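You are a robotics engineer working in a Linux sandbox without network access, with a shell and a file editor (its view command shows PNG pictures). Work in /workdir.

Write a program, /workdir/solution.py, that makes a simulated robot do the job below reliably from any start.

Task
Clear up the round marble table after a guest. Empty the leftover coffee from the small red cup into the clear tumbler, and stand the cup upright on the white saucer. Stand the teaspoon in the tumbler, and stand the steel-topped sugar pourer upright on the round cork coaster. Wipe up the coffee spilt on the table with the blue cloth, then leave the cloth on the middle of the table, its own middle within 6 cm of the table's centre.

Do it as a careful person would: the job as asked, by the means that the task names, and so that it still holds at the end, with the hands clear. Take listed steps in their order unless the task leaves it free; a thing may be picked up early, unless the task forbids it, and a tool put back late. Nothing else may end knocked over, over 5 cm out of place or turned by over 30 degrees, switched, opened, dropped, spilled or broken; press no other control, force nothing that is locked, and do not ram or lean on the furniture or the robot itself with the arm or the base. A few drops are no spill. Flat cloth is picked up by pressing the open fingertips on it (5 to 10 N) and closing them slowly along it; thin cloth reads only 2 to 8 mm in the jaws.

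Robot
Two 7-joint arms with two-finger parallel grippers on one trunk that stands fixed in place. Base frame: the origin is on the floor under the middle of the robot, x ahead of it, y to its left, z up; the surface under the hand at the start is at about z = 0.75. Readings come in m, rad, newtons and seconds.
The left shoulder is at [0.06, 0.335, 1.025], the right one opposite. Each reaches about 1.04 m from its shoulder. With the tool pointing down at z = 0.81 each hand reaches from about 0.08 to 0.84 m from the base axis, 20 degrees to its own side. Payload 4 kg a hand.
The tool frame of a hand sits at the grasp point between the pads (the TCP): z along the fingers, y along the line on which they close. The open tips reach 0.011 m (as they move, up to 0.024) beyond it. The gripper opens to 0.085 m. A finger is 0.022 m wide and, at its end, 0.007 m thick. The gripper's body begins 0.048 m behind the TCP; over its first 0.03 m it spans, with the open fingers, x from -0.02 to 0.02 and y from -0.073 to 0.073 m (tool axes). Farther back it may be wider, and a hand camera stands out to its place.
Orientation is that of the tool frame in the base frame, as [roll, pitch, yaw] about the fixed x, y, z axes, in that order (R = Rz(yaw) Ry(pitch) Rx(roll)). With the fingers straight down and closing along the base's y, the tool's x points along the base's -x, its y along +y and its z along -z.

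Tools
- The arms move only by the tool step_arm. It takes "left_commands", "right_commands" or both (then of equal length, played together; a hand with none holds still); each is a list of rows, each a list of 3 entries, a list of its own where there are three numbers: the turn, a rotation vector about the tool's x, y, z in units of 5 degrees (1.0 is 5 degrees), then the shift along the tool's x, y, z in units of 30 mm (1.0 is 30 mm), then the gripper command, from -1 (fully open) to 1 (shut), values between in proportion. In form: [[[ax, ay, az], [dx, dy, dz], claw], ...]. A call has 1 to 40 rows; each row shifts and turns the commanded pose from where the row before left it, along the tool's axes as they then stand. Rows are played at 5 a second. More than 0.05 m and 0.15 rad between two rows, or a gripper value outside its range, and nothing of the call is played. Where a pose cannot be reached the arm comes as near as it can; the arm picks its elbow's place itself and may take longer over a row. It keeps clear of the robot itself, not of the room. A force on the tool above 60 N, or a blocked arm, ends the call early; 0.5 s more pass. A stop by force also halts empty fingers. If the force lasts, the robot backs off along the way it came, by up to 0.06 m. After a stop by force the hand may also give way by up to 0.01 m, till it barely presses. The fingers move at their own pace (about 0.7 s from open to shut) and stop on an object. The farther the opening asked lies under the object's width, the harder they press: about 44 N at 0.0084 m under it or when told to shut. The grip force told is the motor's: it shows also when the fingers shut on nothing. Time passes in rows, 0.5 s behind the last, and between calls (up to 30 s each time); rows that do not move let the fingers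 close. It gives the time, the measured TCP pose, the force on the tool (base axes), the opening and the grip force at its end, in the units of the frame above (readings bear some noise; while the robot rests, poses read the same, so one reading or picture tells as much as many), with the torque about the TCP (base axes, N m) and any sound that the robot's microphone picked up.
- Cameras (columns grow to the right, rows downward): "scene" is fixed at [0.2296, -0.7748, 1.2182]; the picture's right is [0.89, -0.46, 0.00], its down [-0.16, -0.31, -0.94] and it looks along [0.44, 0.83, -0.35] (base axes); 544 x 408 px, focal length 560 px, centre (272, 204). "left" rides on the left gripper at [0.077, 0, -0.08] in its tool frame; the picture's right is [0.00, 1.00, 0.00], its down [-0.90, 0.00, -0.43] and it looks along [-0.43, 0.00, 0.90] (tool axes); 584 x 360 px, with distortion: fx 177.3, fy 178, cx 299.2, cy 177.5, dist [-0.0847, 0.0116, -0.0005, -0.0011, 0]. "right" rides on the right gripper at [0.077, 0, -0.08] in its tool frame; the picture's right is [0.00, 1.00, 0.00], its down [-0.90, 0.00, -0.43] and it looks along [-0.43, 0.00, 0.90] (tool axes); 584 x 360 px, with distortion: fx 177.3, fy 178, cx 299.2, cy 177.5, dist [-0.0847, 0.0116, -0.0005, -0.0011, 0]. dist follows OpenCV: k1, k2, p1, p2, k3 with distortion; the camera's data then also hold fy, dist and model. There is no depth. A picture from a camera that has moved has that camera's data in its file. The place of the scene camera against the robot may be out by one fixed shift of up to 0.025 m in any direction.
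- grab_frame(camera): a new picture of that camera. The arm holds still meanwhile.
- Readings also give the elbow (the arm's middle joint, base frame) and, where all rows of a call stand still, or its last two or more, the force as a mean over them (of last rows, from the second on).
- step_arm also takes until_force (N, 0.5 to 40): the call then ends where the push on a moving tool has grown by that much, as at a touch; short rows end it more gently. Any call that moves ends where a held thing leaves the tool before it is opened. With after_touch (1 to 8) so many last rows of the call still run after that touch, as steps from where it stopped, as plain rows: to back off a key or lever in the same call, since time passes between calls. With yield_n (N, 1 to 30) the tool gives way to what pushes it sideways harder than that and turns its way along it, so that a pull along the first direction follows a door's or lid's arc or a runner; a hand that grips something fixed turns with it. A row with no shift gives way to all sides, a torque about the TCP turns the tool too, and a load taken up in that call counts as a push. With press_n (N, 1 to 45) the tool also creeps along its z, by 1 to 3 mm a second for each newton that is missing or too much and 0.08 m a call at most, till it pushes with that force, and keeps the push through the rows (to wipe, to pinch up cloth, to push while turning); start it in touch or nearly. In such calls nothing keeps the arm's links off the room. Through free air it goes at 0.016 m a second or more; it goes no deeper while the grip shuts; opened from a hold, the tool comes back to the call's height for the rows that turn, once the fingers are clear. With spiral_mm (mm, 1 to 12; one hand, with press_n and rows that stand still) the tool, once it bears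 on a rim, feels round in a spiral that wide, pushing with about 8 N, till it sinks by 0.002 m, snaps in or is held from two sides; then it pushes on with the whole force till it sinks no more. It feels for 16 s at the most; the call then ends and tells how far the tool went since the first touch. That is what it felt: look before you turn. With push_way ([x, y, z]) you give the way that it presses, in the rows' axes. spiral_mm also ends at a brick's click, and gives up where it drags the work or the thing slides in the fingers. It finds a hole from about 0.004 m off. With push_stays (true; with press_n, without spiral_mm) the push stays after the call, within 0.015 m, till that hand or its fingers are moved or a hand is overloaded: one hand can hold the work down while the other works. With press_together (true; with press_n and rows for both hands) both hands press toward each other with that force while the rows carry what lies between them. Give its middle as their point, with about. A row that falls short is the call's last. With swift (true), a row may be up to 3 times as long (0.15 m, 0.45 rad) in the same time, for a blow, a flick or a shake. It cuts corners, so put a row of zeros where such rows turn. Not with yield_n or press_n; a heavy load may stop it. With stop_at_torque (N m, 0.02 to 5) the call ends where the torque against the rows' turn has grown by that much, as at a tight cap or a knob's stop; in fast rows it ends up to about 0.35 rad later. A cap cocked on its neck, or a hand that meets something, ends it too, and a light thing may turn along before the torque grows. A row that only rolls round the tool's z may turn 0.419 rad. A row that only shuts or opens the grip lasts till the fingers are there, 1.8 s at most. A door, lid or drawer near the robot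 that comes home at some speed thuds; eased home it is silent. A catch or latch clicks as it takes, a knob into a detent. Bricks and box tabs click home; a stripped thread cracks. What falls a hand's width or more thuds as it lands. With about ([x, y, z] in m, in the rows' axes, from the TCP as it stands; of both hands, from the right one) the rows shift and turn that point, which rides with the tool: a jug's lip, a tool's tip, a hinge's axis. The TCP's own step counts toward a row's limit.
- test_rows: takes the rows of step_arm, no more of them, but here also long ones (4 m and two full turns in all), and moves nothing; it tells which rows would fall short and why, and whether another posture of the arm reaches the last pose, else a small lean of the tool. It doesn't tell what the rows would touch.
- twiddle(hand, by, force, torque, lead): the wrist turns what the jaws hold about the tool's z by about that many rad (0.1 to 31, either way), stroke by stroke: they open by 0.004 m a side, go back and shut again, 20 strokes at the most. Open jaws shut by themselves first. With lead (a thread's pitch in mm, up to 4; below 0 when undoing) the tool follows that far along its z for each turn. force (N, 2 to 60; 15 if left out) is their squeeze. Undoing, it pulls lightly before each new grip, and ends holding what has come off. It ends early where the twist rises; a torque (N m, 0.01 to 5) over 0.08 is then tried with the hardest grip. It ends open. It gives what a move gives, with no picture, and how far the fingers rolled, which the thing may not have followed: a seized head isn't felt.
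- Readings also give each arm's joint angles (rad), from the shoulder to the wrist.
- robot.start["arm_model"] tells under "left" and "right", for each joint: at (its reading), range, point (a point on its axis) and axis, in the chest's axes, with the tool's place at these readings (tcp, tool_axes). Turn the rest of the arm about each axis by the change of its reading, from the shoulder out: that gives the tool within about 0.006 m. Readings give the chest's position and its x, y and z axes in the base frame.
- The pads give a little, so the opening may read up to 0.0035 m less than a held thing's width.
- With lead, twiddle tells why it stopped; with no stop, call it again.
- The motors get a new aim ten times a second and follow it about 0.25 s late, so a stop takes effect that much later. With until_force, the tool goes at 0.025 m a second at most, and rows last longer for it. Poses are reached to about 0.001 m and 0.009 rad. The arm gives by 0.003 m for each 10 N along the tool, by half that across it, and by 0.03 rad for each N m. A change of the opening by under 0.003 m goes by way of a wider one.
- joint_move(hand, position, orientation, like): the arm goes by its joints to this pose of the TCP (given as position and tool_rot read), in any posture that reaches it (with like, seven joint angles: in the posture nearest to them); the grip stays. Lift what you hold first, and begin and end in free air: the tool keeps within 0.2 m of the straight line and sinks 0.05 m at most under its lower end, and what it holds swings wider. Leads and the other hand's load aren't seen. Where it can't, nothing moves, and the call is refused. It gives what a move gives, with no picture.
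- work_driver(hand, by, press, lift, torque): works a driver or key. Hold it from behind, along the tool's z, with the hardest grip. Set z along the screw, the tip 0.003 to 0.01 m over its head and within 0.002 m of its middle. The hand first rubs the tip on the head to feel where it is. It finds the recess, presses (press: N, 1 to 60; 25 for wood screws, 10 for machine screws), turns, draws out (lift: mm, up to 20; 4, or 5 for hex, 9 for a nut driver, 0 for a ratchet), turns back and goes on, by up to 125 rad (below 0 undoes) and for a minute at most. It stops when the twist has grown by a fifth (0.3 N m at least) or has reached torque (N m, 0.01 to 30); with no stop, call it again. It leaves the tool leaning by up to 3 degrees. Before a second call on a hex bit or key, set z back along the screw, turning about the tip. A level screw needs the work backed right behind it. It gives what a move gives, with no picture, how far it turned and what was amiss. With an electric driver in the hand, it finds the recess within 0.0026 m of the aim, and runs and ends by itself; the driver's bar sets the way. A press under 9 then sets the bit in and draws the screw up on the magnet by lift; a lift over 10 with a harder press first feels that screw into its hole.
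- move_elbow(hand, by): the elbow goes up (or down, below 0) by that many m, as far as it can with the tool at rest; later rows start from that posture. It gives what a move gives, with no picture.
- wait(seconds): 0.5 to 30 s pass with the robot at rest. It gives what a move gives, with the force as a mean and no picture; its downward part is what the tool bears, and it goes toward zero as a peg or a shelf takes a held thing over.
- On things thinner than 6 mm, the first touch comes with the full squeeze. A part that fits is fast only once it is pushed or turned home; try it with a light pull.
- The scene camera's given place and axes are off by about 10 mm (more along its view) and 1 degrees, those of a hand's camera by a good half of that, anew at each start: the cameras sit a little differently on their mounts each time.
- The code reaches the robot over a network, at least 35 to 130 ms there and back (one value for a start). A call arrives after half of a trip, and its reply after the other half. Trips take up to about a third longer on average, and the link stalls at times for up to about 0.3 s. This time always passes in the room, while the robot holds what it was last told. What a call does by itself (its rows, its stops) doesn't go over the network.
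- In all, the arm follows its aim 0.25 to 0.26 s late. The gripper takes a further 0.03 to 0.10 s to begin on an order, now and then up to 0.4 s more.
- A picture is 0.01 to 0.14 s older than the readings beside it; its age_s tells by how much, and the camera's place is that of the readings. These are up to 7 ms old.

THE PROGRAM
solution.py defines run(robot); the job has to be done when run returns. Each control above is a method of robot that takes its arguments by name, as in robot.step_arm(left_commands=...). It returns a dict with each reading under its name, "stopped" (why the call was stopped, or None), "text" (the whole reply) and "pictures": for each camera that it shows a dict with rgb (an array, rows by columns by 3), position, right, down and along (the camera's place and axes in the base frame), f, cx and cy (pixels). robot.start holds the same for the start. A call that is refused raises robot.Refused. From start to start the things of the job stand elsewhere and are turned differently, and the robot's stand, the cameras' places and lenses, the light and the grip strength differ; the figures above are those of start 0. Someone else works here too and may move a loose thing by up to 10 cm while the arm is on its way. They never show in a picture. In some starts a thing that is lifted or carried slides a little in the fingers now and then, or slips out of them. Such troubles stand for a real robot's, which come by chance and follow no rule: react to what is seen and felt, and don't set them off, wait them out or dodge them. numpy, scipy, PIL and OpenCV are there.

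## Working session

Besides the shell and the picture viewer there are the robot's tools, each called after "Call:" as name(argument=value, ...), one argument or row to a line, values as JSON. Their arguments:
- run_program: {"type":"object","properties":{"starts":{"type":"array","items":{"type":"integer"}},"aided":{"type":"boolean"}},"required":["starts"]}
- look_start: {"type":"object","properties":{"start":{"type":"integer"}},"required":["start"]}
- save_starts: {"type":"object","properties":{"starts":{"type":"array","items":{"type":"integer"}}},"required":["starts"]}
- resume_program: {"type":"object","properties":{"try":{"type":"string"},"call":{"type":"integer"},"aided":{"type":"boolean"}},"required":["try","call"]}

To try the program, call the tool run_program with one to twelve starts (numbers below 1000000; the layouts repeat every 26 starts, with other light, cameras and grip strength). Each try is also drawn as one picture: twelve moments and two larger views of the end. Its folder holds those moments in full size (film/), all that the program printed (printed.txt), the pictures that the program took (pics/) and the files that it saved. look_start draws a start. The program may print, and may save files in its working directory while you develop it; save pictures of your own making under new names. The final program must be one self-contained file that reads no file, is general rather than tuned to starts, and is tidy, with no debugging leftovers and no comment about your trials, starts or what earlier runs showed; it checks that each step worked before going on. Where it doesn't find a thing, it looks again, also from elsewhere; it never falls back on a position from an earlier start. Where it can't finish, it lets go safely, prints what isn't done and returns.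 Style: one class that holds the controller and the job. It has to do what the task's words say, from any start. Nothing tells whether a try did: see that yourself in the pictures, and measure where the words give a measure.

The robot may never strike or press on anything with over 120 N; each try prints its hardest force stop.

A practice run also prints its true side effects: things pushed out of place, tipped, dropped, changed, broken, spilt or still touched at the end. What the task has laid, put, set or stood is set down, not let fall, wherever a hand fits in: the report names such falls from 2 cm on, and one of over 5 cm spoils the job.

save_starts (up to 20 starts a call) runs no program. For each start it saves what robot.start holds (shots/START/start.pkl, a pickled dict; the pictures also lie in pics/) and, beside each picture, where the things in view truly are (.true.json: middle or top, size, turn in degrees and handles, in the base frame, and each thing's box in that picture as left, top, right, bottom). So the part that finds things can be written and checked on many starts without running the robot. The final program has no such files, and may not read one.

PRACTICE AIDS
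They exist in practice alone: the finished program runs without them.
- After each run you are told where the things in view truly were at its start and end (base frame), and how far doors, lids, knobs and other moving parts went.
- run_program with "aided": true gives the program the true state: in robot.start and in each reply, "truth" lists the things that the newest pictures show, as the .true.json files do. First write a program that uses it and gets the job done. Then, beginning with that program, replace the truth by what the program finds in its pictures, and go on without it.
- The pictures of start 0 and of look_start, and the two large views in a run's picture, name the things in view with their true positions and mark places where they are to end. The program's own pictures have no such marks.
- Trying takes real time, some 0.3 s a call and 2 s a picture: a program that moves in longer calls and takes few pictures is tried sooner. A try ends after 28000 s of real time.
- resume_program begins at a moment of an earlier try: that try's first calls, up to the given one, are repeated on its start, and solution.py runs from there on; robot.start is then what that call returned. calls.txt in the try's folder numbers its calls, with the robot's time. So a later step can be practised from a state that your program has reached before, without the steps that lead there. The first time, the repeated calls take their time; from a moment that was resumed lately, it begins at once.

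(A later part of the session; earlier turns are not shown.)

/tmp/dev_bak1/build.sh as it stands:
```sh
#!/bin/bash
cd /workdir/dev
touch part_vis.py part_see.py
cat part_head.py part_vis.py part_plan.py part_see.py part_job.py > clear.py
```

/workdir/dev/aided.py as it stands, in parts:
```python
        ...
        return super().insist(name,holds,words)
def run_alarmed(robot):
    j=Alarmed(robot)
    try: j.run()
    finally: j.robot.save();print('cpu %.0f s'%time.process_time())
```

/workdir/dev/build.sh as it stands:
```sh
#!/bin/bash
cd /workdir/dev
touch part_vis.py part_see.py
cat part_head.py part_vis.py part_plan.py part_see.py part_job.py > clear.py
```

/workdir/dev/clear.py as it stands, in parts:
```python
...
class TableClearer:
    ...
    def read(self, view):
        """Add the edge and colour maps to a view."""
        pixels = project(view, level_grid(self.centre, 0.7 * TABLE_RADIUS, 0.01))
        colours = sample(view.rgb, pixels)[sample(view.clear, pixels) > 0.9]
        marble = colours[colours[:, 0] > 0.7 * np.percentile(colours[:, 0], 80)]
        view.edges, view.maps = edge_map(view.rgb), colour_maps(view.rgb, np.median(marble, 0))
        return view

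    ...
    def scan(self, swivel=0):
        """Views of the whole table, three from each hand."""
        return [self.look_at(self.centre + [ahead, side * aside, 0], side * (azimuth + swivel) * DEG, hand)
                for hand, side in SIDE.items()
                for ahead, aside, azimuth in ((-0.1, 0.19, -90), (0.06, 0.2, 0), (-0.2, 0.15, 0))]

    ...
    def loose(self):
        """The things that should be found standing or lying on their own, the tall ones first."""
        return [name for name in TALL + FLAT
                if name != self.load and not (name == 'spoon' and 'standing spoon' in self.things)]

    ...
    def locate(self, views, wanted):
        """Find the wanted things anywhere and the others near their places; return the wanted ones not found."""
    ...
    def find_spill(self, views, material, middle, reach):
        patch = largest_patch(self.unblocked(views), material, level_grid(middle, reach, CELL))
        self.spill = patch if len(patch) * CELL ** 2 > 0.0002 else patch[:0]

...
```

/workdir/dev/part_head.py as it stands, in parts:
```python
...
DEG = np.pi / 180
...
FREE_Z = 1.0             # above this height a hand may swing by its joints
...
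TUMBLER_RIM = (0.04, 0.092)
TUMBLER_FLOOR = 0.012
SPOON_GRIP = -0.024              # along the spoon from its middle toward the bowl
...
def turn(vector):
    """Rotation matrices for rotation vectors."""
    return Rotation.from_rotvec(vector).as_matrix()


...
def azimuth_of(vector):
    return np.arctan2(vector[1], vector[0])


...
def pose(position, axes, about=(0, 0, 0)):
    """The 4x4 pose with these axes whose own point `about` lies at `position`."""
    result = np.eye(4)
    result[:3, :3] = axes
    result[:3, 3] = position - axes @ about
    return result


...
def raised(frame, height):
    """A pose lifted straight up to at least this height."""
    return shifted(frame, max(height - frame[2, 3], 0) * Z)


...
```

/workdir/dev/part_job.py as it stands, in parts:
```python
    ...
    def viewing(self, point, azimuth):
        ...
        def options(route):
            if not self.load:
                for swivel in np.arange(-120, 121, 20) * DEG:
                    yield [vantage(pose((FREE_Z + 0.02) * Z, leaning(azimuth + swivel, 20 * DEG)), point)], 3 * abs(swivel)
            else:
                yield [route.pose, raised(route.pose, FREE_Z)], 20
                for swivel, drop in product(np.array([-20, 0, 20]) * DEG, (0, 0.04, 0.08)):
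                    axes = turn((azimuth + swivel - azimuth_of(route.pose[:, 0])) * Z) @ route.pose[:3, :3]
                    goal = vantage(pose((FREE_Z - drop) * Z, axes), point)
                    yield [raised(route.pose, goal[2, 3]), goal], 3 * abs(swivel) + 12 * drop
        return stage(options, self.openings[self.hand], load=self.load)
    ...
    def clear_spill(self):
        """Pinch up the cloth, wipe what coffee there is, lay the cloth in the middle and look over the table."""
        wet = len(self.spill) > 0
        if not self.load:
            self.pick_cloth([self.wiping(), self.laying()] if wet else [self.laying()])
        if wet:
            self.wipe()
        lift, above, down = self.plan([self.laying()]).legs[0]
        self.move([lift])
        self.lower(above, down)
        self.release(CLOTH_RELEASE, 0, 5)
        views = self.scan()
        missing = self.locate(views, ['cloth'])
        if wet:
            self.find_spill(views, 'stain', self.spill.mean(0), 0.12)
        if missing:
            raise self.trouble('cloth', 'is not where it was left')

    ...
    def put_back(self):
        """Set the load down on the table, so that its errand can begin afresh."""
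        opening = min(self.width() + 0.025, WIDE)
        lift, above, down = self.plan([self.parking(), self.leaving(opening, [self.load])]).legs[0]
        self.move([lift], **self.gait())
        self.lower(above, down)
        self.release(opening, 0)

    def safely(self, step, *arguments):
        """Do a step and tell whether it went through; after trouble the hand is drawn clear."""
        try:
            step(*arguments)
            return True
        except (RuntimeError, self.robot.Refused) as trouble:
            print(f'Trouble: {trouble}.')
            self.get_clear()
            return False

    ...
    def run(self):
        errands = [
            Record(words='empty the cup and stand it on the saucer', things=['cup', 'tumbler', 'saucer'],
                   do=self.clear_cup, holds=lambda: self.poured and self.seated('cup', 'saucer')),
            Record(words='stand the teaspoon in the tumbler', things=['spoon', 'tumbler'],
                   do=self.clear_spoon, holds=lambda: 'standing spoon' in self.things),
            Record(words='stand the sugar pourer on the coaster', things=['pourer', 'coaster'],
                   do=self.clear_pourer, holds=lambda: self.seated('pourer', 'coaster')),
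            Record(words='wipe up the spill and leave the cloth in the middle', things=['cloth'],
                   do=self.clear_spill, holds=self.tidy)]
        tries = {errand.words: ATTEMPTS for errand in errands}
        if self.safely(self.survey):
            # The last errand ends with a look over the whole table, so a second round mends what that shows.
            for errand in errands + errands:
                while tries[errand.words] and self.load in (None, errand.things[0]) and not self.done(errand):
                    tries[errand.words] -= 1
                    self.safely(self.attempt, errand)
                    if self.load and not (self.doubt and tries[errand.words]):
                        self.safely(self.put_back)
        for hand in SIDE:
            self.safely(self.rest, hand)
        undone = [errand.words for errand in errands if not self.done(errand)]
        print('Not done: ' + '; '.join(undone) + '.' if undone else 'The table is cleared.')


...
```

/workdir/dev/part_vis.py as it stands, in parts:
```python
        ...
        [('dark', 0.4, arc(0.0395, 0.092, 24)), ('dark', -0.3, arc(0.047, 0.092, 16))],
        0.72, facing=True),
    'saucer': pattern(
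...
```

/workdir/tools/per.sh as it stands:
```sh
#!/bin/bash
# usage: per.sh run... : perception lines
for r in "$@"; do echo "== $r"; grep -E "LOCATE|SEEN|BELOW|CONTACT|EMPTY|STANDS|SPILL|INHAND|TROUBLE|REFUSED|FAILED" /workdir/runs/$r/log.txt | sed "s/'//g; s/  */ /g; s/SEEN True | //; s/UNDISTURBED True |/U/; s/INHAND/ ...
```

```bash
sleep 330; cat /tmp/fz?.txt | sed "s/'//g" | cut -c1-330
```

```text
0 The table is cleared.  7  
1 The table is cleared.  5 ["[viewing]"] 
2 Not done: stand the teaspoon in the tumbler.  [see tumbler, empty, stands, no contact] ["[grasping_spoon, dipping, leaving]"] 
3 Not done: stand the teaspoon in the tumbler.  [see cup, see cup, see tumbler, see spoon, slip spoon, see pourer] ["[grasping_spoon, dipping, leaving]"] 
4 The table is cleared.  3  
5 The table is cleared.  8  
7 The table is cleared.  6  
8 The table is cleared.  2  
9 Not done: wipe up the spill and leave the cloth in the middle.  [no contact, height, no contact, see pourer, height, see cloth, wet] ["[grasping_cloth, wiping, laying]"] 
10 The table is cleared.  1  
11 The table is cleared.  14  
14 The table is cleared.  3  
15 The table is cleared.  6  
16 The table is cleared.  6  
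17 The table is cleared.  8  
18 Not done: stand the teaspoon in the tumbler.  [see tumbler, height, see cup, slip spoon, height] ["[grasping_spoon, dipping, leaving]"] 
19 Not done: stand the teaspoon in the tumbler.  [see tumbler, no contact, stands, slip cloth, see cloth, locate cloth, height, no contact] ["[grasping_spoon, dipping, leaving]"] 
21 The table is cleared.  9  
22 The table is cleared.  6  
23 Not done: stand the teaspoon in the tumbler.  [see tumbler, see saucer, slip spoon, see coaster] ["[grasping_spoon, dipping, leaving]"] 
24 The table is cleared.  6  
25 Not done: stand the teaspoon in the tumbler.  [see cup, see cup, empty, height, locate tumbler, see spoon, stands, height, see pourer] ["[grasping_spoon, dipping, leaving]"] 
26 The table is cleared.  3  
```

Call:
run_program(
  starts=[32,34,36],
  aided=true,
)

```text
start 32: the program ran to its end; ended at 396 s after 181 calls; force stops 0; side effects: none; picture: runs/016_start32/film.png
truly, at the start (base frame, m): espresso cup middle [0.568, -0.261, 0.778], turned 135.0 degrees; tumbler middle [0.521, 0.008, 0.796], turned 135.0 degrees; saucer middle [0.729, -0.187, 0.76], turned -178.0 degrees; teaspoon middle [0.315, -0.129, 0.757], turned -50.0 degrees; sugar pourer middle [0.73, 0.375, 0.817], turned 9.0 degrees; coaster middle [0.703, 0.139, 0.753], turned 45.0 degrees; microfibre cloth middle [0.426, 0.197, 0.757]; round marble table top [0.603, 0.05, 0.75], turned -90.0 degrees
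truly, at the end (base frame, m): espresso cup middle [0.728, -0.172, 0.784], turned 120.0 degrees; tumbler middle [0.521, 0.008, 0.796], turned 135.0 degrees; saucer middle [0.729, -0.187, 0.76], turned -178.0 degrees; teaspoon middle [0.515, 0.019, 0.818], turned -62.0 degrees; sugar pourer middle [0.704, 0.14, 0.823], turned -11.0 degrees; coaster middle [0.703, 0.139, 0.753], turned 45.0 degrees; microfibre cloth middle [0.622, 0.046, 0.773]; round marble table top [0.603, 0.05, 0.75], turned -90.0 degrees
Trouble: the cup is not between the fingers.
Trouble: the tumbler is not under the lip.
Trouble: the saucer meets the cup at the wrong height.
Trouble: the tumbler meets the spoon at the wrong height.
Trouble: the tumbler is not where it was.
Trouble: the coaster is not where it was.
The table is cleared.
cpu 66 s

start 34: the program ran to its end; ended at 454 s after 204 calls; force stops 0; side effects: none; picture: runs/016_start34/film.png
truly, at the start (base frame, m): espresso cup middle [0.575, -0.229, 0.778], turned 4.0 degrees; tumbler middle [0.537, 0.004, 0.796], turned 20.0 degrees; saucer middle [0.867, -0.172, 0.76], turned 9.0 degrees; teaspoon middle [0.447, -0.17, 0.757], turned -19.0 degrees; sugar pourer middle [0.642, 0.318, 0.817], turned -172.0 degrees; coaster middle [0.769, 0.322, 0.753], turned -132.0 degrees; microfibre cloth middle [0.476, 0.197, 0.757]; round marble table top [0.653, 0.05, 0.75], turned -90.0 degrees
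truly, at the end (base frame, m): espresso cup middle [0.876, -0.165, 0.784], turned 63.0 degrees; tumbler middle [0.537, 0.004, 0.796], turned 20.0 degrees; saucer middle [0.867, -0.172, 0.76], turned 9.0 degrees; teaspoon middle [0.535, 0.016, 0.817], turned -78.0 degrees; sugar pourer middle [0.767, 0.322, 0.823], turned -172.0 degrees; coaster middle [0.769, 0.322, 0.753], turned -132.0 degrees; microfibre cloth middle [0.659, 0.069, 0.775]; round marble table top [0.653, 0.05, 0.75], turned -90.0 degrees
Trouble: the cup is not between the fingers.
Trouble: the tumbler is not under the lip.
Trouble: the saucer meets the cup at the wrong height.
Trouble: the tumbler meets the spoon at the wrong height.
Trouble: the tumbler is not to be seen.
Trouble: the coaster is not where it was.
The table is cleared.
cpu 71 s

start 36: the program ran to its end; ended at 420 s after 190 calls; force stops 0; side effects: none; picture: runs/016_start36/film.png
truly, at the start (base frame, m): espresso cup middle [0.604, -0.341, 0.778], turned -104.0 degrees; tumbler middle [0.443, -0.257, 0.796], turned 123.0 degrees; saucer middle [0.759, -0.217, 0.76], turned 165.0 degrees; teaspoon middle [0.471, -0.066, 0.757], turned 68.0 degrees; sugar pourer middle [0.721, 0.255, 0.817], turned -50.0 degrees; coaster middle [0.867, 0.21, 0.753], turned -11.0 degrees; microfibre cloth middle [0.426, 0.147, 0.757]; round marble table top [0.603, 0.0, 0.75], turned -90.0 degrees
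truly, at the end (base frame, m): espresso cup middle [0.759, -0.226, 0.784], turned -119.0 degrees; tumbler middle [0.443, -0.257, 0.796], turned 123.0 degrees; saucer middle [0.759, -0.217, 0.76], turned 165.0 degrees; teaspoon middle [0.474, -0.068, 0.757], turned 90.0 degrees; sugar pourer middle [0.867, 0.21, 0.823], turned -91.0 degrees; coaster middle [0.867, 0.21, 0.753], turned -11.0 degrees; microfibre cloth middle [0.61, 0.003, 0.772]; round marble table top [0.603, 0.0, 0.75], turned -90.0 degrees
Trouble: the cup is not between the fingers.
Trouble: the tumbler is not under the lip.
Trouble: the saucer meets the cup at the wrong height.
Trouble: the tumbler meets the spoon at the wrong height.
Trouble: there is no clear way for the arm.
Trouble: there is no clear way for the arm.
Trouble: there is no clear way for the arm.
Trouble: there is no clear way for the arm.
Trouble: there is no clear way for the arm.
Trouble: there is no clear way for the arm.
Trouble: the pourer is not where it was.
Trouble: the coaster is not where it was.
Not done: stand the teaspoon in the tumbler.
cpu 87 s
```

```bash
cd /workdir && W=3300 bash tools/per.sh 016_start32 016_start34 016_start36; grep -nE "plan|room|FAILED" runs/016_start36/log.txt | sed -n '/dipping/,$p' | cut -c1-170 | head -30
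```

```text
== 016_start32
 LOCATE 8 [] | tis [0.847 0.053] 2.0 | tum 1,1 1.49 | cup 2,0 y0 1.47/1.88 | pou -0,2 1.24 | clo 5,-3 | coa 0,2 1.79 | sau 5,2 1.43 | spo 3,-1 y-1 1.34; SPILL 638 [-0.285 -0.04 0 ]; cup -0,2 y1 1.65/2.31; cup -1,2 y-0 1.67/2.23; cup 1,0 y-0 1.41/0.26; TROUBLE RuntimeError(the cup is not between the fingers); LOCATE 3 [] | tum 1,2 1.53 | cup 1,1 y-1 1.53/2.07 | sau 5,2 1.48 | spo 3,-0 y1 1.2; cup 1,1 y1 1.66/2.29; cup -1,3 y-1 1.66/2.28; cup 0,-0 y-1 1.41/0.35; H cup [ 0 0 -0] t0 y1; tum 1,1 1.78; H cup [ 1 -0 -0] t36 y1; tum -0,0 1.57; TROUBLE RuntimeError(the tumbler is not under the lip); H cup [-0 -0 1] t0 y0; H cup [ 1 -0 -1] t0 y1; H cup [ 1 0 -0] t0 y1; LOCATE 3 [] | tum 1,1 1.63 | pou 6,4 1.21 | coa -0,2 1.8 | sau 2,4 1.34; H cup [1 0 0] t0 y0; tum 1,1 1.77; H cup [ 1 0 -0] t36 y0; tum 1,1 1.56; H cup [ 1 -0 -0] t0 y0; EMPTY True | ; H cup [ 0 -1 -0] t0 y0; tis [0.847 0.053] 2.07; sau 3,5 1.37; CONTACT cup True 0.1; TROUBLE RuntimeError(the saucer meets the cup at the wrong height); H cup [ 0 0 -0] t0 y1; H cup [-0 -1 1] t0 y1; H cup [ 0 -0 -0] t0 y1; LOCATE 3 [] | tis [0.847 0.053] 2.08 | coa -0,1 1.79 | sau 5,4 1.38; H cup [ 1 -0 -0] t0 y1; sau 5,4 1.43; CONTACT cup True 0.1; cup -0,2 y0 1.57/2.34; sau -0,6 0.94; spo 3,0 y-0 1.47; spo 4,-2 y1 1.25; H spoon [-1 1 0] t3 y-0; tum 2,-0 1.09; CONTACT spoon True -2.0; TROUBLE RuntimeError(the tumbler meets the spoon at the wrong height); H spoon [-0 -1 2] t70 y-0; H spoon [-0 -1 2] t70 y-0; H spoon [-0 -1 2] t70 y-0; LOCATE 3 [] | tum 41,29 1.15 | pou 4,6 1.0; H spoon [-2 2 2] t4 y-0; SEEN False | tum NONE 0.7; TROUBLE RuntimeError(the tumbler is not where it was); H spoon [-1 2 2] t4 y-0; H spoon [-0 1 2] t4 y-0; H spoon [-2 1 1] t4 y-0; LOCATE 3 [] | tis [0.854 0.052] 1.96 | tum 3,0 1.3 |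 coa 2,1 1.8; H spoon [-1 1 1] t4 y-0; tum 2,1 1.1; CONTACT spoon True -3.9; STANDS [1.58] True | ; pou -0,-1 1.31/1.33; pou -3,3 1.5/1.49; pou -2,1 0.69/1.42; H pourer [ 1 -3 -1] t0 ; tum -0,-1 1.48; coa 0,2 1.8; TROUBLE RuntimeError(the coaster is not where it was); H pourer [ 1 -3 -1] t0 ; H pourer [-0 -3 -0] t0 ; H pourer [ 2 -2 -0] t0 ; LOCATE 3 [] | tis [0.848 0.054] 2.07 | tum -0,-1 1.26 | cup 3,-10 y1 1.13/1.72 | clo 2,-6 | coa 0,3 1.8 | sau -1,12 0.75; H pourer [ 1 -3 0] t0 ; tum -1,-2 1.45; coa 0,2 1.8; CONTACT pourer True -0.0; pou 1,-2 1.04/1.29; coa -1,3 1.42; clo -7,-2 ; BELOW True | ; CONTACT cloth True 0.1; CONTACT cloth True 2.0; LOCATE 6 [] | tis [0.849 0.049] 2.15 | tum 1,-0 1.45 | cup 4,-1 y-4 1.34/1.62 | pou 2,0 1.11 | clo 9,-5 | coa 1,2 1.78 | sau 1,1 1.58; SPILL 0 ;

== 016_start34
 LOCATE 8 [] | tis [0.895 0.051] 2.01 | tum -0,-1 1.42 | cup 2,-2 y-2 1.38/1.25 | pou -1,-1 1.22 | clo 5,-4 | coa -2,-1 1.79 | sau 5,1 1.4 | spo 4,-2 y0 1.23; SPILL 644 [-0.285 -0.039 0 ]; cup 0,-0 y-3 1.66/1.66; cup -1,1 y-1 1.53/1.8; cup -2,1 y-0 1.4/1.99; TROUBLE RuntimeError(the cup is not between the fingers); LOCATE 3 [] | tum 0,0 1.53 | cup 2,-1 y-0 1.47/1.87 | spo 3,1 y-0 1.22; cup 0,-1 y2 1.62/1.63; cup -1,-0 y0 1.61/1.64; cup 2,-2 y3 1.38/2.15; H cup [-2 0 0] t0 y-4; tum 0,-1 1.77; H cup [-2 -0 0] t36 y-4; tum -1,-1 1.55; TROUBLE RuntimeError(the tumbler is not under the lip); H cup [-1 -0 -0] t0 y-4; H cup [-2 -0 0] t0 y-4; H cup [-1 -1 -0] t0 y-4; LOCATE 3 [] | tis [0.897 0.053] 2.03 | tum 0,-1 1.64 | pou 2,3 1.15 | clo 4,-2 | coa -2,-1 1.78 | sau 3,3 1.38 | spo 3,-1 y1 1.35; H cup [-2 -1 -1] t0 y-4; tum 0,0 1.74; H cup [-1 -0 1] t36 y-3; tum -0,-1 1.61; H cup [-1 -0 -0] t0 y-3; EMPTY True | ; H cup [-1 -2 0] t0 y-4; sau 3,2 1.46; CONTACT cup True 0.5; TROUBLE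 RuntimeError(the saucer meets the cup at the wrong height); H cup [-0 -2 -0] t1 y-4; H cup [-2 -1 -1] t0 y-4; H cup [-1 -2 0] t1 y-4; LOCATE 3 [] | tis [0.897 0.048] 2.12 | tum -1,-1 1.45 | coa -2,-1 1.7 | sau 4,2 1.4; H cup [-0 -2 -1] t0 y-4; sau 4,-2 1.44; CONTACT cup True 0.6; cup 1,-1 y1 1.49/1.63; sau -3,-3 0.89; tum 4,4 1.7; spo 5,-0 y-2 1.48; spo 12,-4 y0 1.18; H spoon [-1 5 0] t1 y-0; tum 2,-1 1.59; CONTACT spoon True -5.6; TROUBLE RuntimeError(the tumbler meets the spoon at the wrong height); H spoon [1 1 4] t72 y-0; H spoon [1 1 5] t72 y-0; H spoon [1 1 5] t72 y-0; LOCATE 3 [tumbler] | tum NONE 0.69 | tum NONE 0.69 | cup 6,4 y139 1.14/1.04 | sau -4,-11 0.9; TROUBLE RuntimeError(the tumbler is not to be seen); CONTACT spoon True 0.2; LOCATE 6 [] | tis [0.898 0.051] 2.06 | tum 0,-0 1.47 | cup 3,1 y-2 1.46/1.18 | pou -1,-1 1.29 | clo 5,-3 | coa -0,-1 1.81 | sau 0,4 1.42 | spo 3,-2 y3 1.38; spo 1,-1 y0 1.45; spo 2,1 y3 1.26; H spoon [ 0 1 -0] t3 y-1; tum 1,-1 1.2; CONTACT spoon True -1.9; STANDS [1.45] True | ; pou -1,-1 1.22/1.1; pou -3,-1 1.36/1.19; pou -1,-1 0.63/1.42; H pourer [ 1 0 -0] t0 ; coa -3,0 1.84; TROUBLE RuntimeError(the coaster is not where it was); H pourer [ 1 -1 -1] t0 ; H pourer [ 1 -0 -0] t0 ; H pourer [ 1 -0 -0] t0 ; LOCATE 3 [] | tis [0.894 0.048] 1.94 | tum 0,-2 1.43 | cup 4,-3 y1 1.37/1.43 | coa -2,-1 1.83 | sau NONE 0.53; H pourer [ 1 -1 -0] t0 ; coa -3,0 1.84; CONTACT pourer True 0.1; pou 2,-0 1.1/1.18; coa -3,-1 1.38; clo -8,-1 ; BELOW True | ; CONTACT cloth True 3.0; CONTACT cloth True 4.1; LOCATE 6 [] | tis [0.895 0.049] 2.13 | tum 0,-1 1.35 | cup 2,1 y-4 1.49/1.2 | pou 4,0 1.13 | clo 12,-5 | coa -1,-1 1.81 | sau -2,-0 1.49; SPILL 0 ;

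== 016_start36
 LOCATE 8 [] | tis [ 0.844 -0 ] 2.03 | tum 2,-0 1.36 | cup 3,-1 y-1 1.51/1.09 | pou 2,2 1.31 | clo 5,-3 | coa -2,0 1.71 | sau 5,2 1.43 | spo 3,1 y1 1.4; SPILL 634 [-0.285 -0.041 0 ]; tum 0,-1 1.63; cup 2,-1 y-4 1.6/1.62; cup 2,-3 y-1 1.53/1.18; cup 1,-1 y-1 1.34/0.23; TROUBLE RuntimeError(the cup is not between the fingers); LOCATE 3 [] | tum 1,-0 1.52 | cup 2,-0 y-0 1.5/2.12 | sau 5,2 1.48 | spo 3,2 y3 1.43; tum 0,-1 1.64; cup 2,-1 y-2 1.55/2.14; cup 2,-3 y-3 1.55/1.72; cup 1,-1 y-3 1.29/0.14; H cup [-0 1 -0] t0 y2; tum 2,-0 1.71; H cup [ 0 1 -1] t36 y3; tum 3,-0 1.59; TROUBLE RuntimeError(the tumbler is not under the lip); H cup [-0 1 0] t0 y2; H cup [ 1 1 -1] t0 y2; H cup [-1 0 -0] t0 y2; LOCATE 3 [] | tum 2,-0 1.58 | sau 5,3 1.41 | spo 2,4 y1 1.44; H cup [0 1 0] t0 y2; tum 2,-0 1.7; H cup [-0 1 -0] t36 y2; tum 2,-0 1.57; H cup [ 0 0 -0] t0 y2; EMPTY True | ; H cup [ 0 1 -0] t0 y2; tum 0,-2 1.65; sau 6,-1 1.4; CONTACT cup True 0.4; TROUBLE RuntimeError(the saucer meets the cup at the wrong height); H cup [ 1 1 -0] t0 y2; H cup [ 1 0 -0] t0 y2; H cup [ 0 2 -1] t0 y2; LOCATE 3 [] | tum 0,-2 1.5 | clo 0,1 | sau 5,0 1.46 | spo -0,0 y3 1.37; H cup [ 0 0 -0] t0 y2; sau 5,0 1.42; CONTACT cup True 0.3; cup 2,-1 y-0 1.59/2.33; sau 1,-2 0.99; spo 2,-0 y0 1.49; spo 4,8 y-0 1.45; H spoon [1 0 1] t4 y1; cup 4,2 y6 1.48/1.5; tum 1,0 1.54; CONTACT spoon True -1.1; TROUBLE RuntimeError(the tumbler meets the spoon at the wrong height); H spoon [2 1 1] t70 y1; H spoon [2 1 1] t70 y1; H spoon [2 1 1] t70 y1; LOCATE 3 [] | tum NONE 0.68 | tum 233,26 1.04; PLAN FAILED [dipping, leaving]; TROUBLE RuntimeError(there is no clear way for the arm); CONTACT spoon True 1.0; PLAN FAILED [grasping_spoon, dipping, leaving]; TROUBLE RuntimeError(there is no clear way for the arm); PLAN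 FAILED [grasping_spoon, dipping, leaving]; TROUBLE RuntimeError(there is no clear way for the arm); PLAN FAILED [grasping_spoon, dipping, leaving]; TROUBLE RuntimeError(there is no clear way for the arm); PLAN FAILED [grasping_spoon, dipping, leaving]; TROUBLE RuntimeError(there is no clear way for the arm); PLAN FAILED [grasping_spoon, dipping, leaving]; TROUBLE RuntimeError(there is no clear way for the arm); SEEN False | pou NONE 0.66/0.24; TROUBLE RuntimeError(the pourer is not where it was); LOCATE 3 [] | tis [0.85 0.002] 2.1 | pou 1,0 1.29 | coa -1,2 1.76 | spo 0,-2 y-1 1.25; pou -1,-1 1.47/1.28; pou -0,-2 1.5/1.27; pou -0,-2 0.65/1.49; H pourer [2 0 1] t0 ; tis [0.848 0.002] 2.08; coa -1,-1 1.73; TROUBLE RuntimeError(the coaster is not where it was); H pourer [2 0 0] t0 ; H pourer [ 2 -0 -0] t0 ; H pourer [ 1 1 -0] t0 ; LOCATE 3 [] | tis [0.847 0.003] 2.09 | tum NONE 0.49 | cup 1,-9 y-0 1.48/0.91 | coa -3,1 1.79 | sau NONE 0.54; H pourer [ 1 0 -0] t0 ; tis [0.847 0.001] 2.08; coa -2,-0 1.74; CONTACT pourer True -0.1; pou 0,0 1.11/1.14; coa -3,-2 1.33; clo -7,-0 ; BELOW True | ; CONTACT cloth True 0.6; CONTACT cloth True 1.3; LOCATE 6 [] | tis [ 0.847 -0.001] 2.13 | tum NONE 0.53 | cup 6,-0 y2 1.32/1.35 | pou 11,-1 1.15 | clo 11,6 | coa -2,1 1.75 | sau 3,4 0.93 | spo 4,3 y-2 1.39; SPILL 0 ;

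167:    plan ['grasping_spoon', 'dipping', 'leaving'] right cost 2.52 direct cpu 1.1 [(-109, 0), (-90, 73), (-90, 73)]
168:          room {'tumbler': 29} margin {}
180:    plan ['dipping', 'leaving'] right cost 1.24 direct cpu 0.1 [(-90, 73), (-90, 73)]
181:          room {} margin {}
192:    plan ['viewing'] right cost 20.34 direct cpu 0.1 [(-90, 73)]
193:          room {} margin {}
197:    plan ['viewing'] right cost 20.34 direct cpu 0.1 [(-90, 73)]
198:          room {} margin {}
202:    plan ['viewing'] right cost 20.34 direct cpu 0.1 [(-90, 73)]
203:          room {} margin {}
209:    PLAN FAILED ['dipping', 'leaving']
212:    plan ['parking', 'leaving'] right cost 0.90 direct cpu 0.4 [(-90, 0), (-90, 0)]
213:          room {} margin {}
220:    PLAN FAILED ['grasping_spoon', 'dipping', 'leaving']
225:    PLAN FAILED ['grasping_spoon', 'dipping', 'leaving']
229:    PLAN FAILED ['grasping_spoon', 'dipping', 'leaving']
233:    PLAN FAILED ['grasping_spoon', 'dipping', 'leaving']
237:    PLAN FAILED ['grasping_spoon', 'dipping', 'leaving']
241:    plan ['grasping_round', 'seating', 'leaving'] left cost 1.95 entry cpu 2.1 [(-24, 40), (-24, 40), (-24, 40)]
242:          room {} margin {}
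252:    plan ['viewing'] left cost 0.28 direct cpu 0.1 [(-55, 20)]
253:          room {} margin {}
256:    plan ['viewing'] left cost 0.34 direct cpu 0.1 [(0, 20)]
257:          room {} margin {}
260:    plan ['viewing'] left cost 0.38 direct cpu 0.1 [(55, 20)]
261:          room {} margin {}
265:    plan ['grasping_round', 'seating', 'leaving'] left cost 1.14 direct cpu 2.1 [(48, 40), (8, 40), (8, 40)]
266:          room {} margin {}
278:    plan ['seating', 'leaving'] left cost 0.89 direct cpu 0.1 [(7, 40), (7, 40)]
279:          room {} margin {}
```

```bash
cd /workdir && grep -n "pourer" runs/016_start36/log.txt | grep picture | cut -c1-200 | head -5; python3 - <<'E'
p='dev/part_job.py';s=open(p).read()
s=s.replace("""                yield [route.pose, raised(route.pose, FREE_Z)], 20
                for swivel, drop in product(np.array([-20, 0, 20]) * DEG, (0, 0.04, 0.08)):
                    axes = turn((azimuth + swivel - azimuth_of(route.pose[:, 0])) * Z) @ route.pose[:3, :3]
""","""                yield [route.pose, raised(route.pose, FREE_Z)], 20
                level = route.hold[:3, :3].T
                for swivel, drop in product(np.array([-20, 0, 20]) * DEG, (0, 0.04, 0.08)):
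                    axes = turn((azimuth + swivel - azimuth_of(level[:, 0])) * Z) @ level
""")
s=s.replace("""        views = self.scan()
        missing = self.locate(views, ['cloth'])
        if wet:
            self.find_spill(views, 'stain', self.spill.mean(0), 0.12)
        if missing:
""","""        views = self.scan()
        missing = self.locate(views, self.loose())
        if wet:
            self.find_spill(views, 'stain', self.spill.mean(0), 0.12)
        if 'cloth' in missing:
""")
s=s.replace("""                    self.safely(self.attempt, errand)
                    if self.load and not (self.doubt and tries[errand.words]):
                        self.safely(self.put_back)
""","""                    if not self.safely(self.attempt, errand) and not (self.doubt and tries[errand.words]):
                        self.safely(self.start_afresh)
""")
s=s.replace("""    def safely(self, step""","""    def start_afresh(self):
        \"\"\"Empty the hand and look over the whole table again.\"\"\"
        if self.load:
            self.put_back()
        self.locate(self.scan(), self.loose())

    def safely(self, step""")
s=s.replace('"""Set the load down on the table, so that its errand can begin afresh."""','"""Set the load down on the table."""')
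open(p,'w').write(s)
p='dev/part_vis.py';s=open(p).read()
s=s.replace("        0.72, facing=True),","        0.83, facing=True),")
open(p,'w').write(s)
E
sed -i 's/^TUMBLER_FLOOR = 0.012/TUMBLER_FLOOR = 0.009/' dev/part_head.py; bash dev/build.sh
grep -h -oE "tum -?[0-9]+,-?[0-9]+ [0-9.]+" runs/01[246]*/log.txt | awk '{print $3}' | sort -n | head -20 | tr '\n' ' '; echo;  grep -h LOCATE runs/01[246]*/log.txt | grep -oE "tum -?[0-9]+,-?[0-9]+ [0-9.]+" | awk '{print $3}' | sort -n | head -12 | tr '\n' ' '
```

```text
5:3 picture left look<look<look_at<scan [('cup', [0.604, -0.341, 0.778], -104.0, 0), ('tumbler', [0.443, -0.257, 0.796], 123.0, 0), ('saucer', [0.759, -0.217, 0.76], 165.0, 0), ('teaspoon', [0.471, -0
247:125 picture left look<look<approach<pick_round [('teaspoon', [0.474, -0.068, 0.757], 90.0, 5), ('pourer', [0.763, 0.22, 0.817], -51.0, 0)]
255:129 picture left look<look<look_at<look_round [('pourer', [0.77, 0.214, 0.817], -51.0, 0)]
281:143 picture left look<look<approach<lower_onto [('pourer', [0.694, 0.188, 0.883], -91.0, 0)]
290:146 picture left look<look<look_at<look_round [('pourer', [0.643, 0.181, 0.96], -91.0, 0)]
1.04 1.08 1.09 1.09 1.1 1.11 1.15 1.15 1.15 1.16 1.2 1.26 1.27 1.28 1.29 1.3 1.3 1.31 1.32 1.34 
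1.04 1.08 1.15 1.26 1.27 1.28 1.29 1.3 1.3 1.31 1.32 1.34 
```

```bash
cd /workdir && python3 - <<'E'
p='dev/aided.py';s=open(p).read()
s=s.replace("""def run_alarmed""","""    WHICH=[('tumbler','meets the spoon at the wrong height'),('coaster','meets the pourer at the wrong height'),('saucer','is not where it was')]
    def find_spill(s,views,material,*a):
        old=s.spill;super().find_spill(views,material,*a)
        if material=='stain' and 'wet' not in s.used: s.used.add('wet');s.spill=old[:150]
def run_alarmed""")
open(p,'w').write(s)
E
```

```text
(no output)
```

Call:
run_program(
  starts=[37,38,62],
  aided=true,
)

```text
start 37: the program ran to its end; ended at 558 s after 248 calls; force stops 0; side effects: none; picture: runs/017_start37/film.png
truly, at the start (base frame, m): espresso cup middle [0.694, -0.29, 0.778], turned -175.0 degrees; tumbler middle [0.621, -0.04, 0.796], turned -158.0 degrees; saucer middle [0.85, -0.19, 0.76], turned -90.0 degrees; teaspoon middle [0.527, -0.204, 0.757], turned 12.0 degrees; sugar pourer middle [0.712, 0.409, 0.817], turned -128.0 degrees; coaster middle [0.802, 0.105, 0.753], turned 28.0 degrees; microfibre cloth middle [0.526, 0.197, 0.757]; round marble table top [0.703, 0.05, 0.75], turned -90.0 degrees
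truly, at the end (base frame, m): espresso cup middle [0.849, -0.198, 0.784], turned -120.0 degrees; tumbler middle [0.621, -0.04, 0.796], turned -158.0 degrees; saucer middle [0.85, -0.19, 0.76], turned -90.0 degrees; teaspoon middle [0.618, -0.028, 0.817], turned -77.0 degrees; sugar pourer middle [0.802, 0.105, 0.823], turned -148.0 degrees; coaster middle [0.802, 0.105, 0.753], turned 28.0 degrees; microfibre cloth middle [0.7, 0.053, 0.769]; round marble table top [0.703, 0.05, 0.75], turned -90.0 degrees
Trouble: the saucer is not where it was.
Trouble: the tumbler meets the spoon at the wrong height.
Trouble: the coaster meets the pourer at the wrong height.
Trouble: there is no clear way for the arm.
Trouble: there is no clear way for the arm.
Trouble: there is no clear way for the arm.
Trouble: there is no clear way for the arm.
Trouble: there is no clear way for the arm.
Trouble: there is no clear way for the arm.
Not done: wipe up the spill and leave the cloth in the middle.
cpu 77 s

start 38: the program ran to its end; ended at 484 s after 195 calls; force stops 0; side effects: none; picture: runs/017_start38/film.png
truly, at the start (base frame, m): espresso cup middle [0.593, -0.354, 0.778], turned 120.0 degrees; tumbler middle [0.475, -0.161, 0.796], turned -44.0 degrees; saucer middle [0.753, -0.221, 0.76], turned 69.0 degrees; teaspoon middle [0.355, -0.205, 0.757], turned 78.0 degrees; sugar pourer middle [0.769, 0.265, 0.817], turned 145.0 degrees; coaster middle [0.685, 0.093, 0.753], turned 31.0 degrees; microfibre cloth middle [0.426, 0.147, 0.757]; round marble table top [0.603, 0.0, 0.75], turned -90.0 degrees
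truly, at the end (base frame, m): espresso cup middle [0.749, -0.215, 0.784], turned 158.0 degrees; tumbler middle [0.475, -0.161, 0.796], turned -44.0 degrees; saucer middle [0.753, -0.221, 0.76], turned 69.0 degrees; teaspoon middle [0.48, -0.173, 0.817], turned 115.0 degrees; sugar pourer middle [0.684, 0.095, 0.823], turned 125.0 degrees; coaster middle [0.685, 0.093, 0.753], turned 31.0 degrees; microfibre cloth middle [0.599, -0.003, 0.774]; round marble table top [0.603, 0.0, 0.75], turned -90.0 degrees
Trouble: the saucer is not where it was.
Trouble: the tumbler meets the spoon at the wrong height.
Trouble: the coaster meets the pourer at the wrong height.
Trouble: the cloth is not under the fingers.
The table is cleared.
cpu 75 s

start 62: the program ran to its end; ended at 446 s after 174 calls; force stops 0; side effects: none; picture: runs/017_start62/film.png
truly, at the start (base frame, m): espresso cup middle [0.604, -0.341, 0.778], turned -104.0 degrees; tumbler middle [0.443, -0.257, 0.796], turned 123.0 degrees; saucer middle [0.759, -0.217, 0.76], turned 165.0 degrees; teaspoon middle [0.471, -0.066, 0.757], turned 68.0 degrees; sugar pourer middle [0.721, 0.255, 0.817], turned -50.0 degrees; coaster middle [0.867, 0.21, 0.753], turned -11.0 degrees; microfibre cloth middle [0.426, 0.147, 0.757]; round marble table top [0.603, 0.0, 0.75], turned -90.0 degrees
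truly, at the end (base frame, m): espresso cup middle [0.757, -0.225, 0.784], turned -119.0 degrees; tumbler middle [0.443, -0.257, 0.796], turned 123.0 degrees; saucer middle [0.759, -0.217, 0.76], turned 165.0 degrees; teaspoon middle [0.444, -0.27, 0.817], turned 94.0 degrees; sugar pourer middle [0.868, 0.209, 0.823], turned -50.0 degrees; coaster middle [0.867, 0.21, 0.753], turned -11.0 degrees; microfibre cloth middle [0.601, 0.004, 0.78]; round marble table top [0.603, 0.0, 0.75], turned -90.0 degrees
Trouble: the saucer is not where it was.
Trouble: the tumbler meets the spoon at the wrong height.
Trouble: the coaster meets the pourer at the wrong height.
The table is cleared.
cpu 66 s
```

```bash
cd /workdir; for r in 017_start37 017_start38 017_start62; do echo == $r; W=9000 bash tools/per.sh $r | tr ';' '\n' | sed -n '/STANDS/,$p' | grep -vE "^ H |^ pou|^ coa" | cut -c1-175 | head -14;  W=9000 bash tools/per.sh $r | tr ';' '\n' | grep -B1 -A4 "spoon at the wrong" | cut -c1-150 | tr '\n' ';'; echo; done
```

```text
== 017_start37
 STANDS [1.44] True | 
 tum -2,-0 1.39
 CONTACT pourer True 0.0
 TROUBLE RuntimeError(the coaster meets the pourer at the wrong height)
 LOCATE 3 [] | tis [0.944 0.052] 2.07 | tum -2,0 1.28 | cup 3,-9 y10 1.34/0.97 | coa -3,2 1.8 | sau -4,10 1.14
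 tum -2,0 1.36
 CONTACT pourer True 0.0
 clo -7,-1 
 BELOW True | 
 CONTACT cloth True -0.2
 CONTACT cloth True 1.9
 LOCATE 6 [] | tis [0.945 0.05 ] 2.11 | tum -0,-1 1.11 | cup 2,-4 y-1 1.19/1.21 | pou 1,-0 1.12 | clo 1,-8 | coa 0,1 1.8 | sau -1,0 1.56
 SPILL 0 
 PLAN FAILED [grasping_cloth, wiping, laying]
 CONTACT spoon True 1.1; TROUBLE RuntimeError(the tumbler meets the spoon at the wrong height); H spoon [-1 1 2] t3 y0; H spoon [0 1 1] t3 y0; H spoon [-0 2 1] t3 y-0; LOCATE 3 [] | tis [0.946 0.052] 2.06 | tum 0,0 1.32 | cup 4,-6 y10 1.35/1.78 | coa 0,1 1.82 | sau -1,4 1.38;
== 017_start38
 STANDS [1.45] True | 
 CONTACT pourer True 0.1
 TROUBLE RuntimeError(the coaster meets the pourer at the wrong height)
 LOCATE 3 [] | tum -1,-2 1.1 | cup 5,-11 y3 1.21/1.52 | coa -1,2 1.82 | sau -1,10 0.91
 CONTACT pourer True 20.8
 clo -11,-2 
 BELOW True | 
 CONTACT cloth True 3.2
 CONTACT cloth True 2.6
 LOCATE 6 [] | tis [ 0.845 -0 ] 2.13 | tum 1,-1 1.15 | cup 3,-3 y-1 1.22/1.58 | pou 1,-0 1.25 | clo 8,-3 | coa 1,2 1.79 | sau -0,-1 1.52
 SPILL 0 
 tum 1,-1 1.16
 clo 5,1 
 BELOW False | 
 CONTACT spoon True -2.7; TROUBLE RuntimeError(the tumbler meets the spoon at the wrong height); H spoon [ 3 -5 0] t12 y1; H spoon [ 1 -6 -0] t12 y1; H spoon [ 5 -4 0] t11 y1; LOCATE 3 [] | tum 1,-0 1.22 | coa 0,-1 1.84;
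== 017_start62
 STANDS [1.17] True | 
 CONTACT pourer True -0.2
 TROUBLE RuntimeError(the coaster meets the pourer at the wrong height)
 LOCATE 3 [] | tis [0.847 0.002] 2.1 | cup -1,-13 y-123 1.3/1.09 | coa -2,1 1.79 | sau NONE 0.72
 CONTACT pourer True 0.1
 clo -6,-3 
 BELOW True | 
 CONTACT cloth True 0.3
 CONTACT cloth True -0.2
 LOCATE 6 [] | tis [ 0.845 -0 ] 2.11 | tum -2,-1 1.18 | cup 2,-2 y2 1.33/1.36 | pou 10,-2 1.2 | clo 7,-3 | coa -4,-1 1.78 | sau -4,-1 1.53
 SPILL 0 
 clo -3,-0 
 BELOW True | 
 CONTACT cloth True -9.5
 CONTACT spoon True 0.2; TROUBLE RuntimeError(the tumbler meets the spoon at the wrong height); H spoon [ 0 -3 2] t3 y-0; H spoon [-1 -2 1] t4 y0; H spoon [ 1 -2 1] t4 y-0; LOCATE 3 [] | tum -1,-0 1.32 | cup 7,-0 y4 1.45/1.64 | sau -3,-1 1.61;
```

View /workdir/runs/017_start37/film.png

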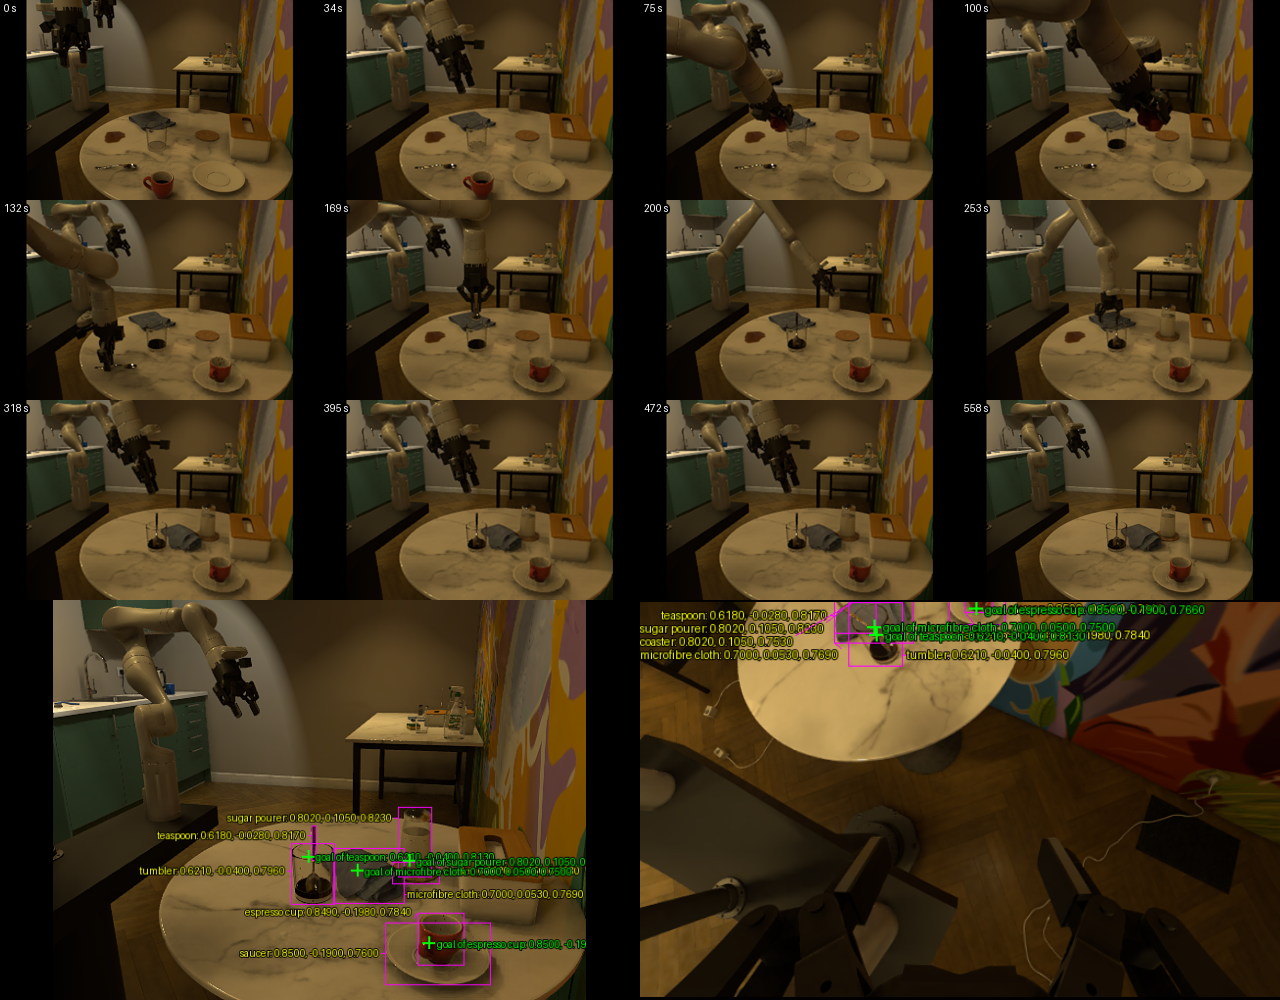

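```bash
cd /workdir && grep -n "CONTACT pourer" runs/017_start38/log.txt; n=$(grep -n "CONTACT pourer True 20" runs/017_start38/log.txt | cut -d: -f1); sed -n "$((n-40)),$((n+8))p" runs/017_start38/log.txt | grep -v "room\|  plan" | sed -E "s/ q \[[^]]*\]//; s/'//g" | cut -c1-230
```

```text
183:    CONTACT pourer True 0.1
211:    CONTACT pourer True 20.8
90 step_arm left 14 play<touch<pick_round {until_force: 4} t 205.3 p [0.765, 0.2671, 0.8562] F [0.4, 0.1, 0.0] w 0.0853 0.0  
91 picture left look<look<follow<pick_round []
    SEEN True | pou -1,1 0.8/1.51
92 step_arm left 1 play<set_fingers<grip<pick_round {} t 207.2 p [0.7647, 0.2669, 0.8565] F [-0.1, -0.7, 0.5] w 0.0584 31.9  
93 step_arm left 15 play<move<approach {} t 211.0 p [0.5549, 0.2161, 0.9229] F [0.7, -0.4, -3.3] w 0.0584 31.9  
94 picture left look<look<approach<lower_onto [(pourer, [0.558, 0.213, 0.884], 125.0, 0)]
    INHAND pourer [ 0. -0.  0.] tilt 0 
    SEEN True | coa -1,2 1.82
95 step_arm left 12 play<move<lower {} t 214.3 p [0.6813, 0.0979, 0.8881] F [0.8, -0.2, -4.2] w 0.0584 31.6  
96 step_arm left 12 play<touch<lower {until_force: 3} t 216.7 p [0.6826, 0.0972, 0.8626] F [0.3, 0.6, -2.4] w 0.0584 31.6 stopped in row 9 (left hand): the force on the tool changed by as much 
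    CONTACT pourer True 0.1
    TROUBLE RuntimeError(the coaster meets the pourer at the wrong height)
97 step_arm left 7 play<get_clear<safely {} t 218.7 p [0.6825, 0.0976, 1.0008] F [0.3, -0.3, -3.8] w 0.0584 31.8  
98 step_arm left 13 play<move<look_at {} t 221.9 p [0.515, 0.2563, 0.9976] F [-0.3, -0.2, -4.1] w 0.058 30.5  
99 picture left look<look<look_at<look_round [(pourer, [0.518, 0.253, 0.955], 125.0, 1)]
    INHAND pourer [ 0. -1. -4.] tilt 1 
100 step_arm left 7 play<move<look_at {} t 224.2 p [0.5838, 0.3043, 1.0013] F [0.3, -0.8, -5.1] w 0.058 30.4  
101 picture left look<look<look_at<look_round [(pourer, [0.586, 0.3, 0.959], 105.0, 1)]
    INHAND pourer [ 1. -1. -3.] tilt 1 
102 step_arm left 11 play<move<look_at {} t 227.2 p [0.471, 0.1888, 1.0002] F [0.1, -0.3, -4.1] w 0.058 30.8  
103 picture left look<look<look_at<look_round [(pourer, [0.475, 0.187, 0.958], 145.0, 1)]
    INHAND pourer [ 1. -0. -3.] tilt 1 
104 step_arm left 11 play<move<look_round {} t 230.2 p [0.6812, 0.0967, 0.999] F [-0.1, 0.4, -4.1] w 0.0578 29.6  
    LOCATE 3 [] | tum -1,-2 1.1 | cup 5,-11 y3 1.21/1.52 | coa -1,2 1.82 | sau -1,10 0.91
105 step_arm left 12 play<move<approach {} t 234.2 p [0.5559, 0.222, 0.9249] F [0.0, -0.5, -4.5] w 0.0531 31.6  
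106 picture left look<look<approach<lower_onto [(pourer, [0.559, 0.219, 0.872], 125.0, 2)]
    INHAND pourer [  1.  -0. -14.] tilt 2 
    SEEN True | coa -1,2 1.83
107 step_arm left 12 play<move<lower {} t 237.3 p [0.6825, 0.0971, 0.8867] F [0.5, 0.1, -4.0] w 0.0531 31.5  
108 step_arm left 12 play<touch<lower {until_force: 3} t 238.5 p [0.682, 0.0972, 0.8833] F [-0.3, -0.4, -2.7] w 0.0531 31.8 stopped in row 3 (left hand): the force on the tool changed by as much 
    CONTACT pourer True 20.8
109 step_arm left 1 play<set_fingers<release<stand_on {} t 239.7 p [0.682, 0.0972, 0.8834] F [0.1, -0.1, -0.2] w 0.0847 0.1  
110 step_arm left 9 play<move<release {} t 242.1 p [0.6355, 0.1413, 0.9597] F [0.1, 0.5, 0.1] w 0.0847 0.1  
111 picture left look<look<stand_on<clear_pourer [(pourer, [0.684, 0.095, 0.823], 125.0, 0)]
    SEEN True | pou 2,-0 1.17/1.3
    SEEN True | coa -1,4 1.35
112 step_arm left 1 play<set_fingers<approach<pick_cloth {} t 250.6 p [0.6356, 0.1411, 0.9595] F [0.0, 1.3, 0.2] w 0.0847 0.1  
```

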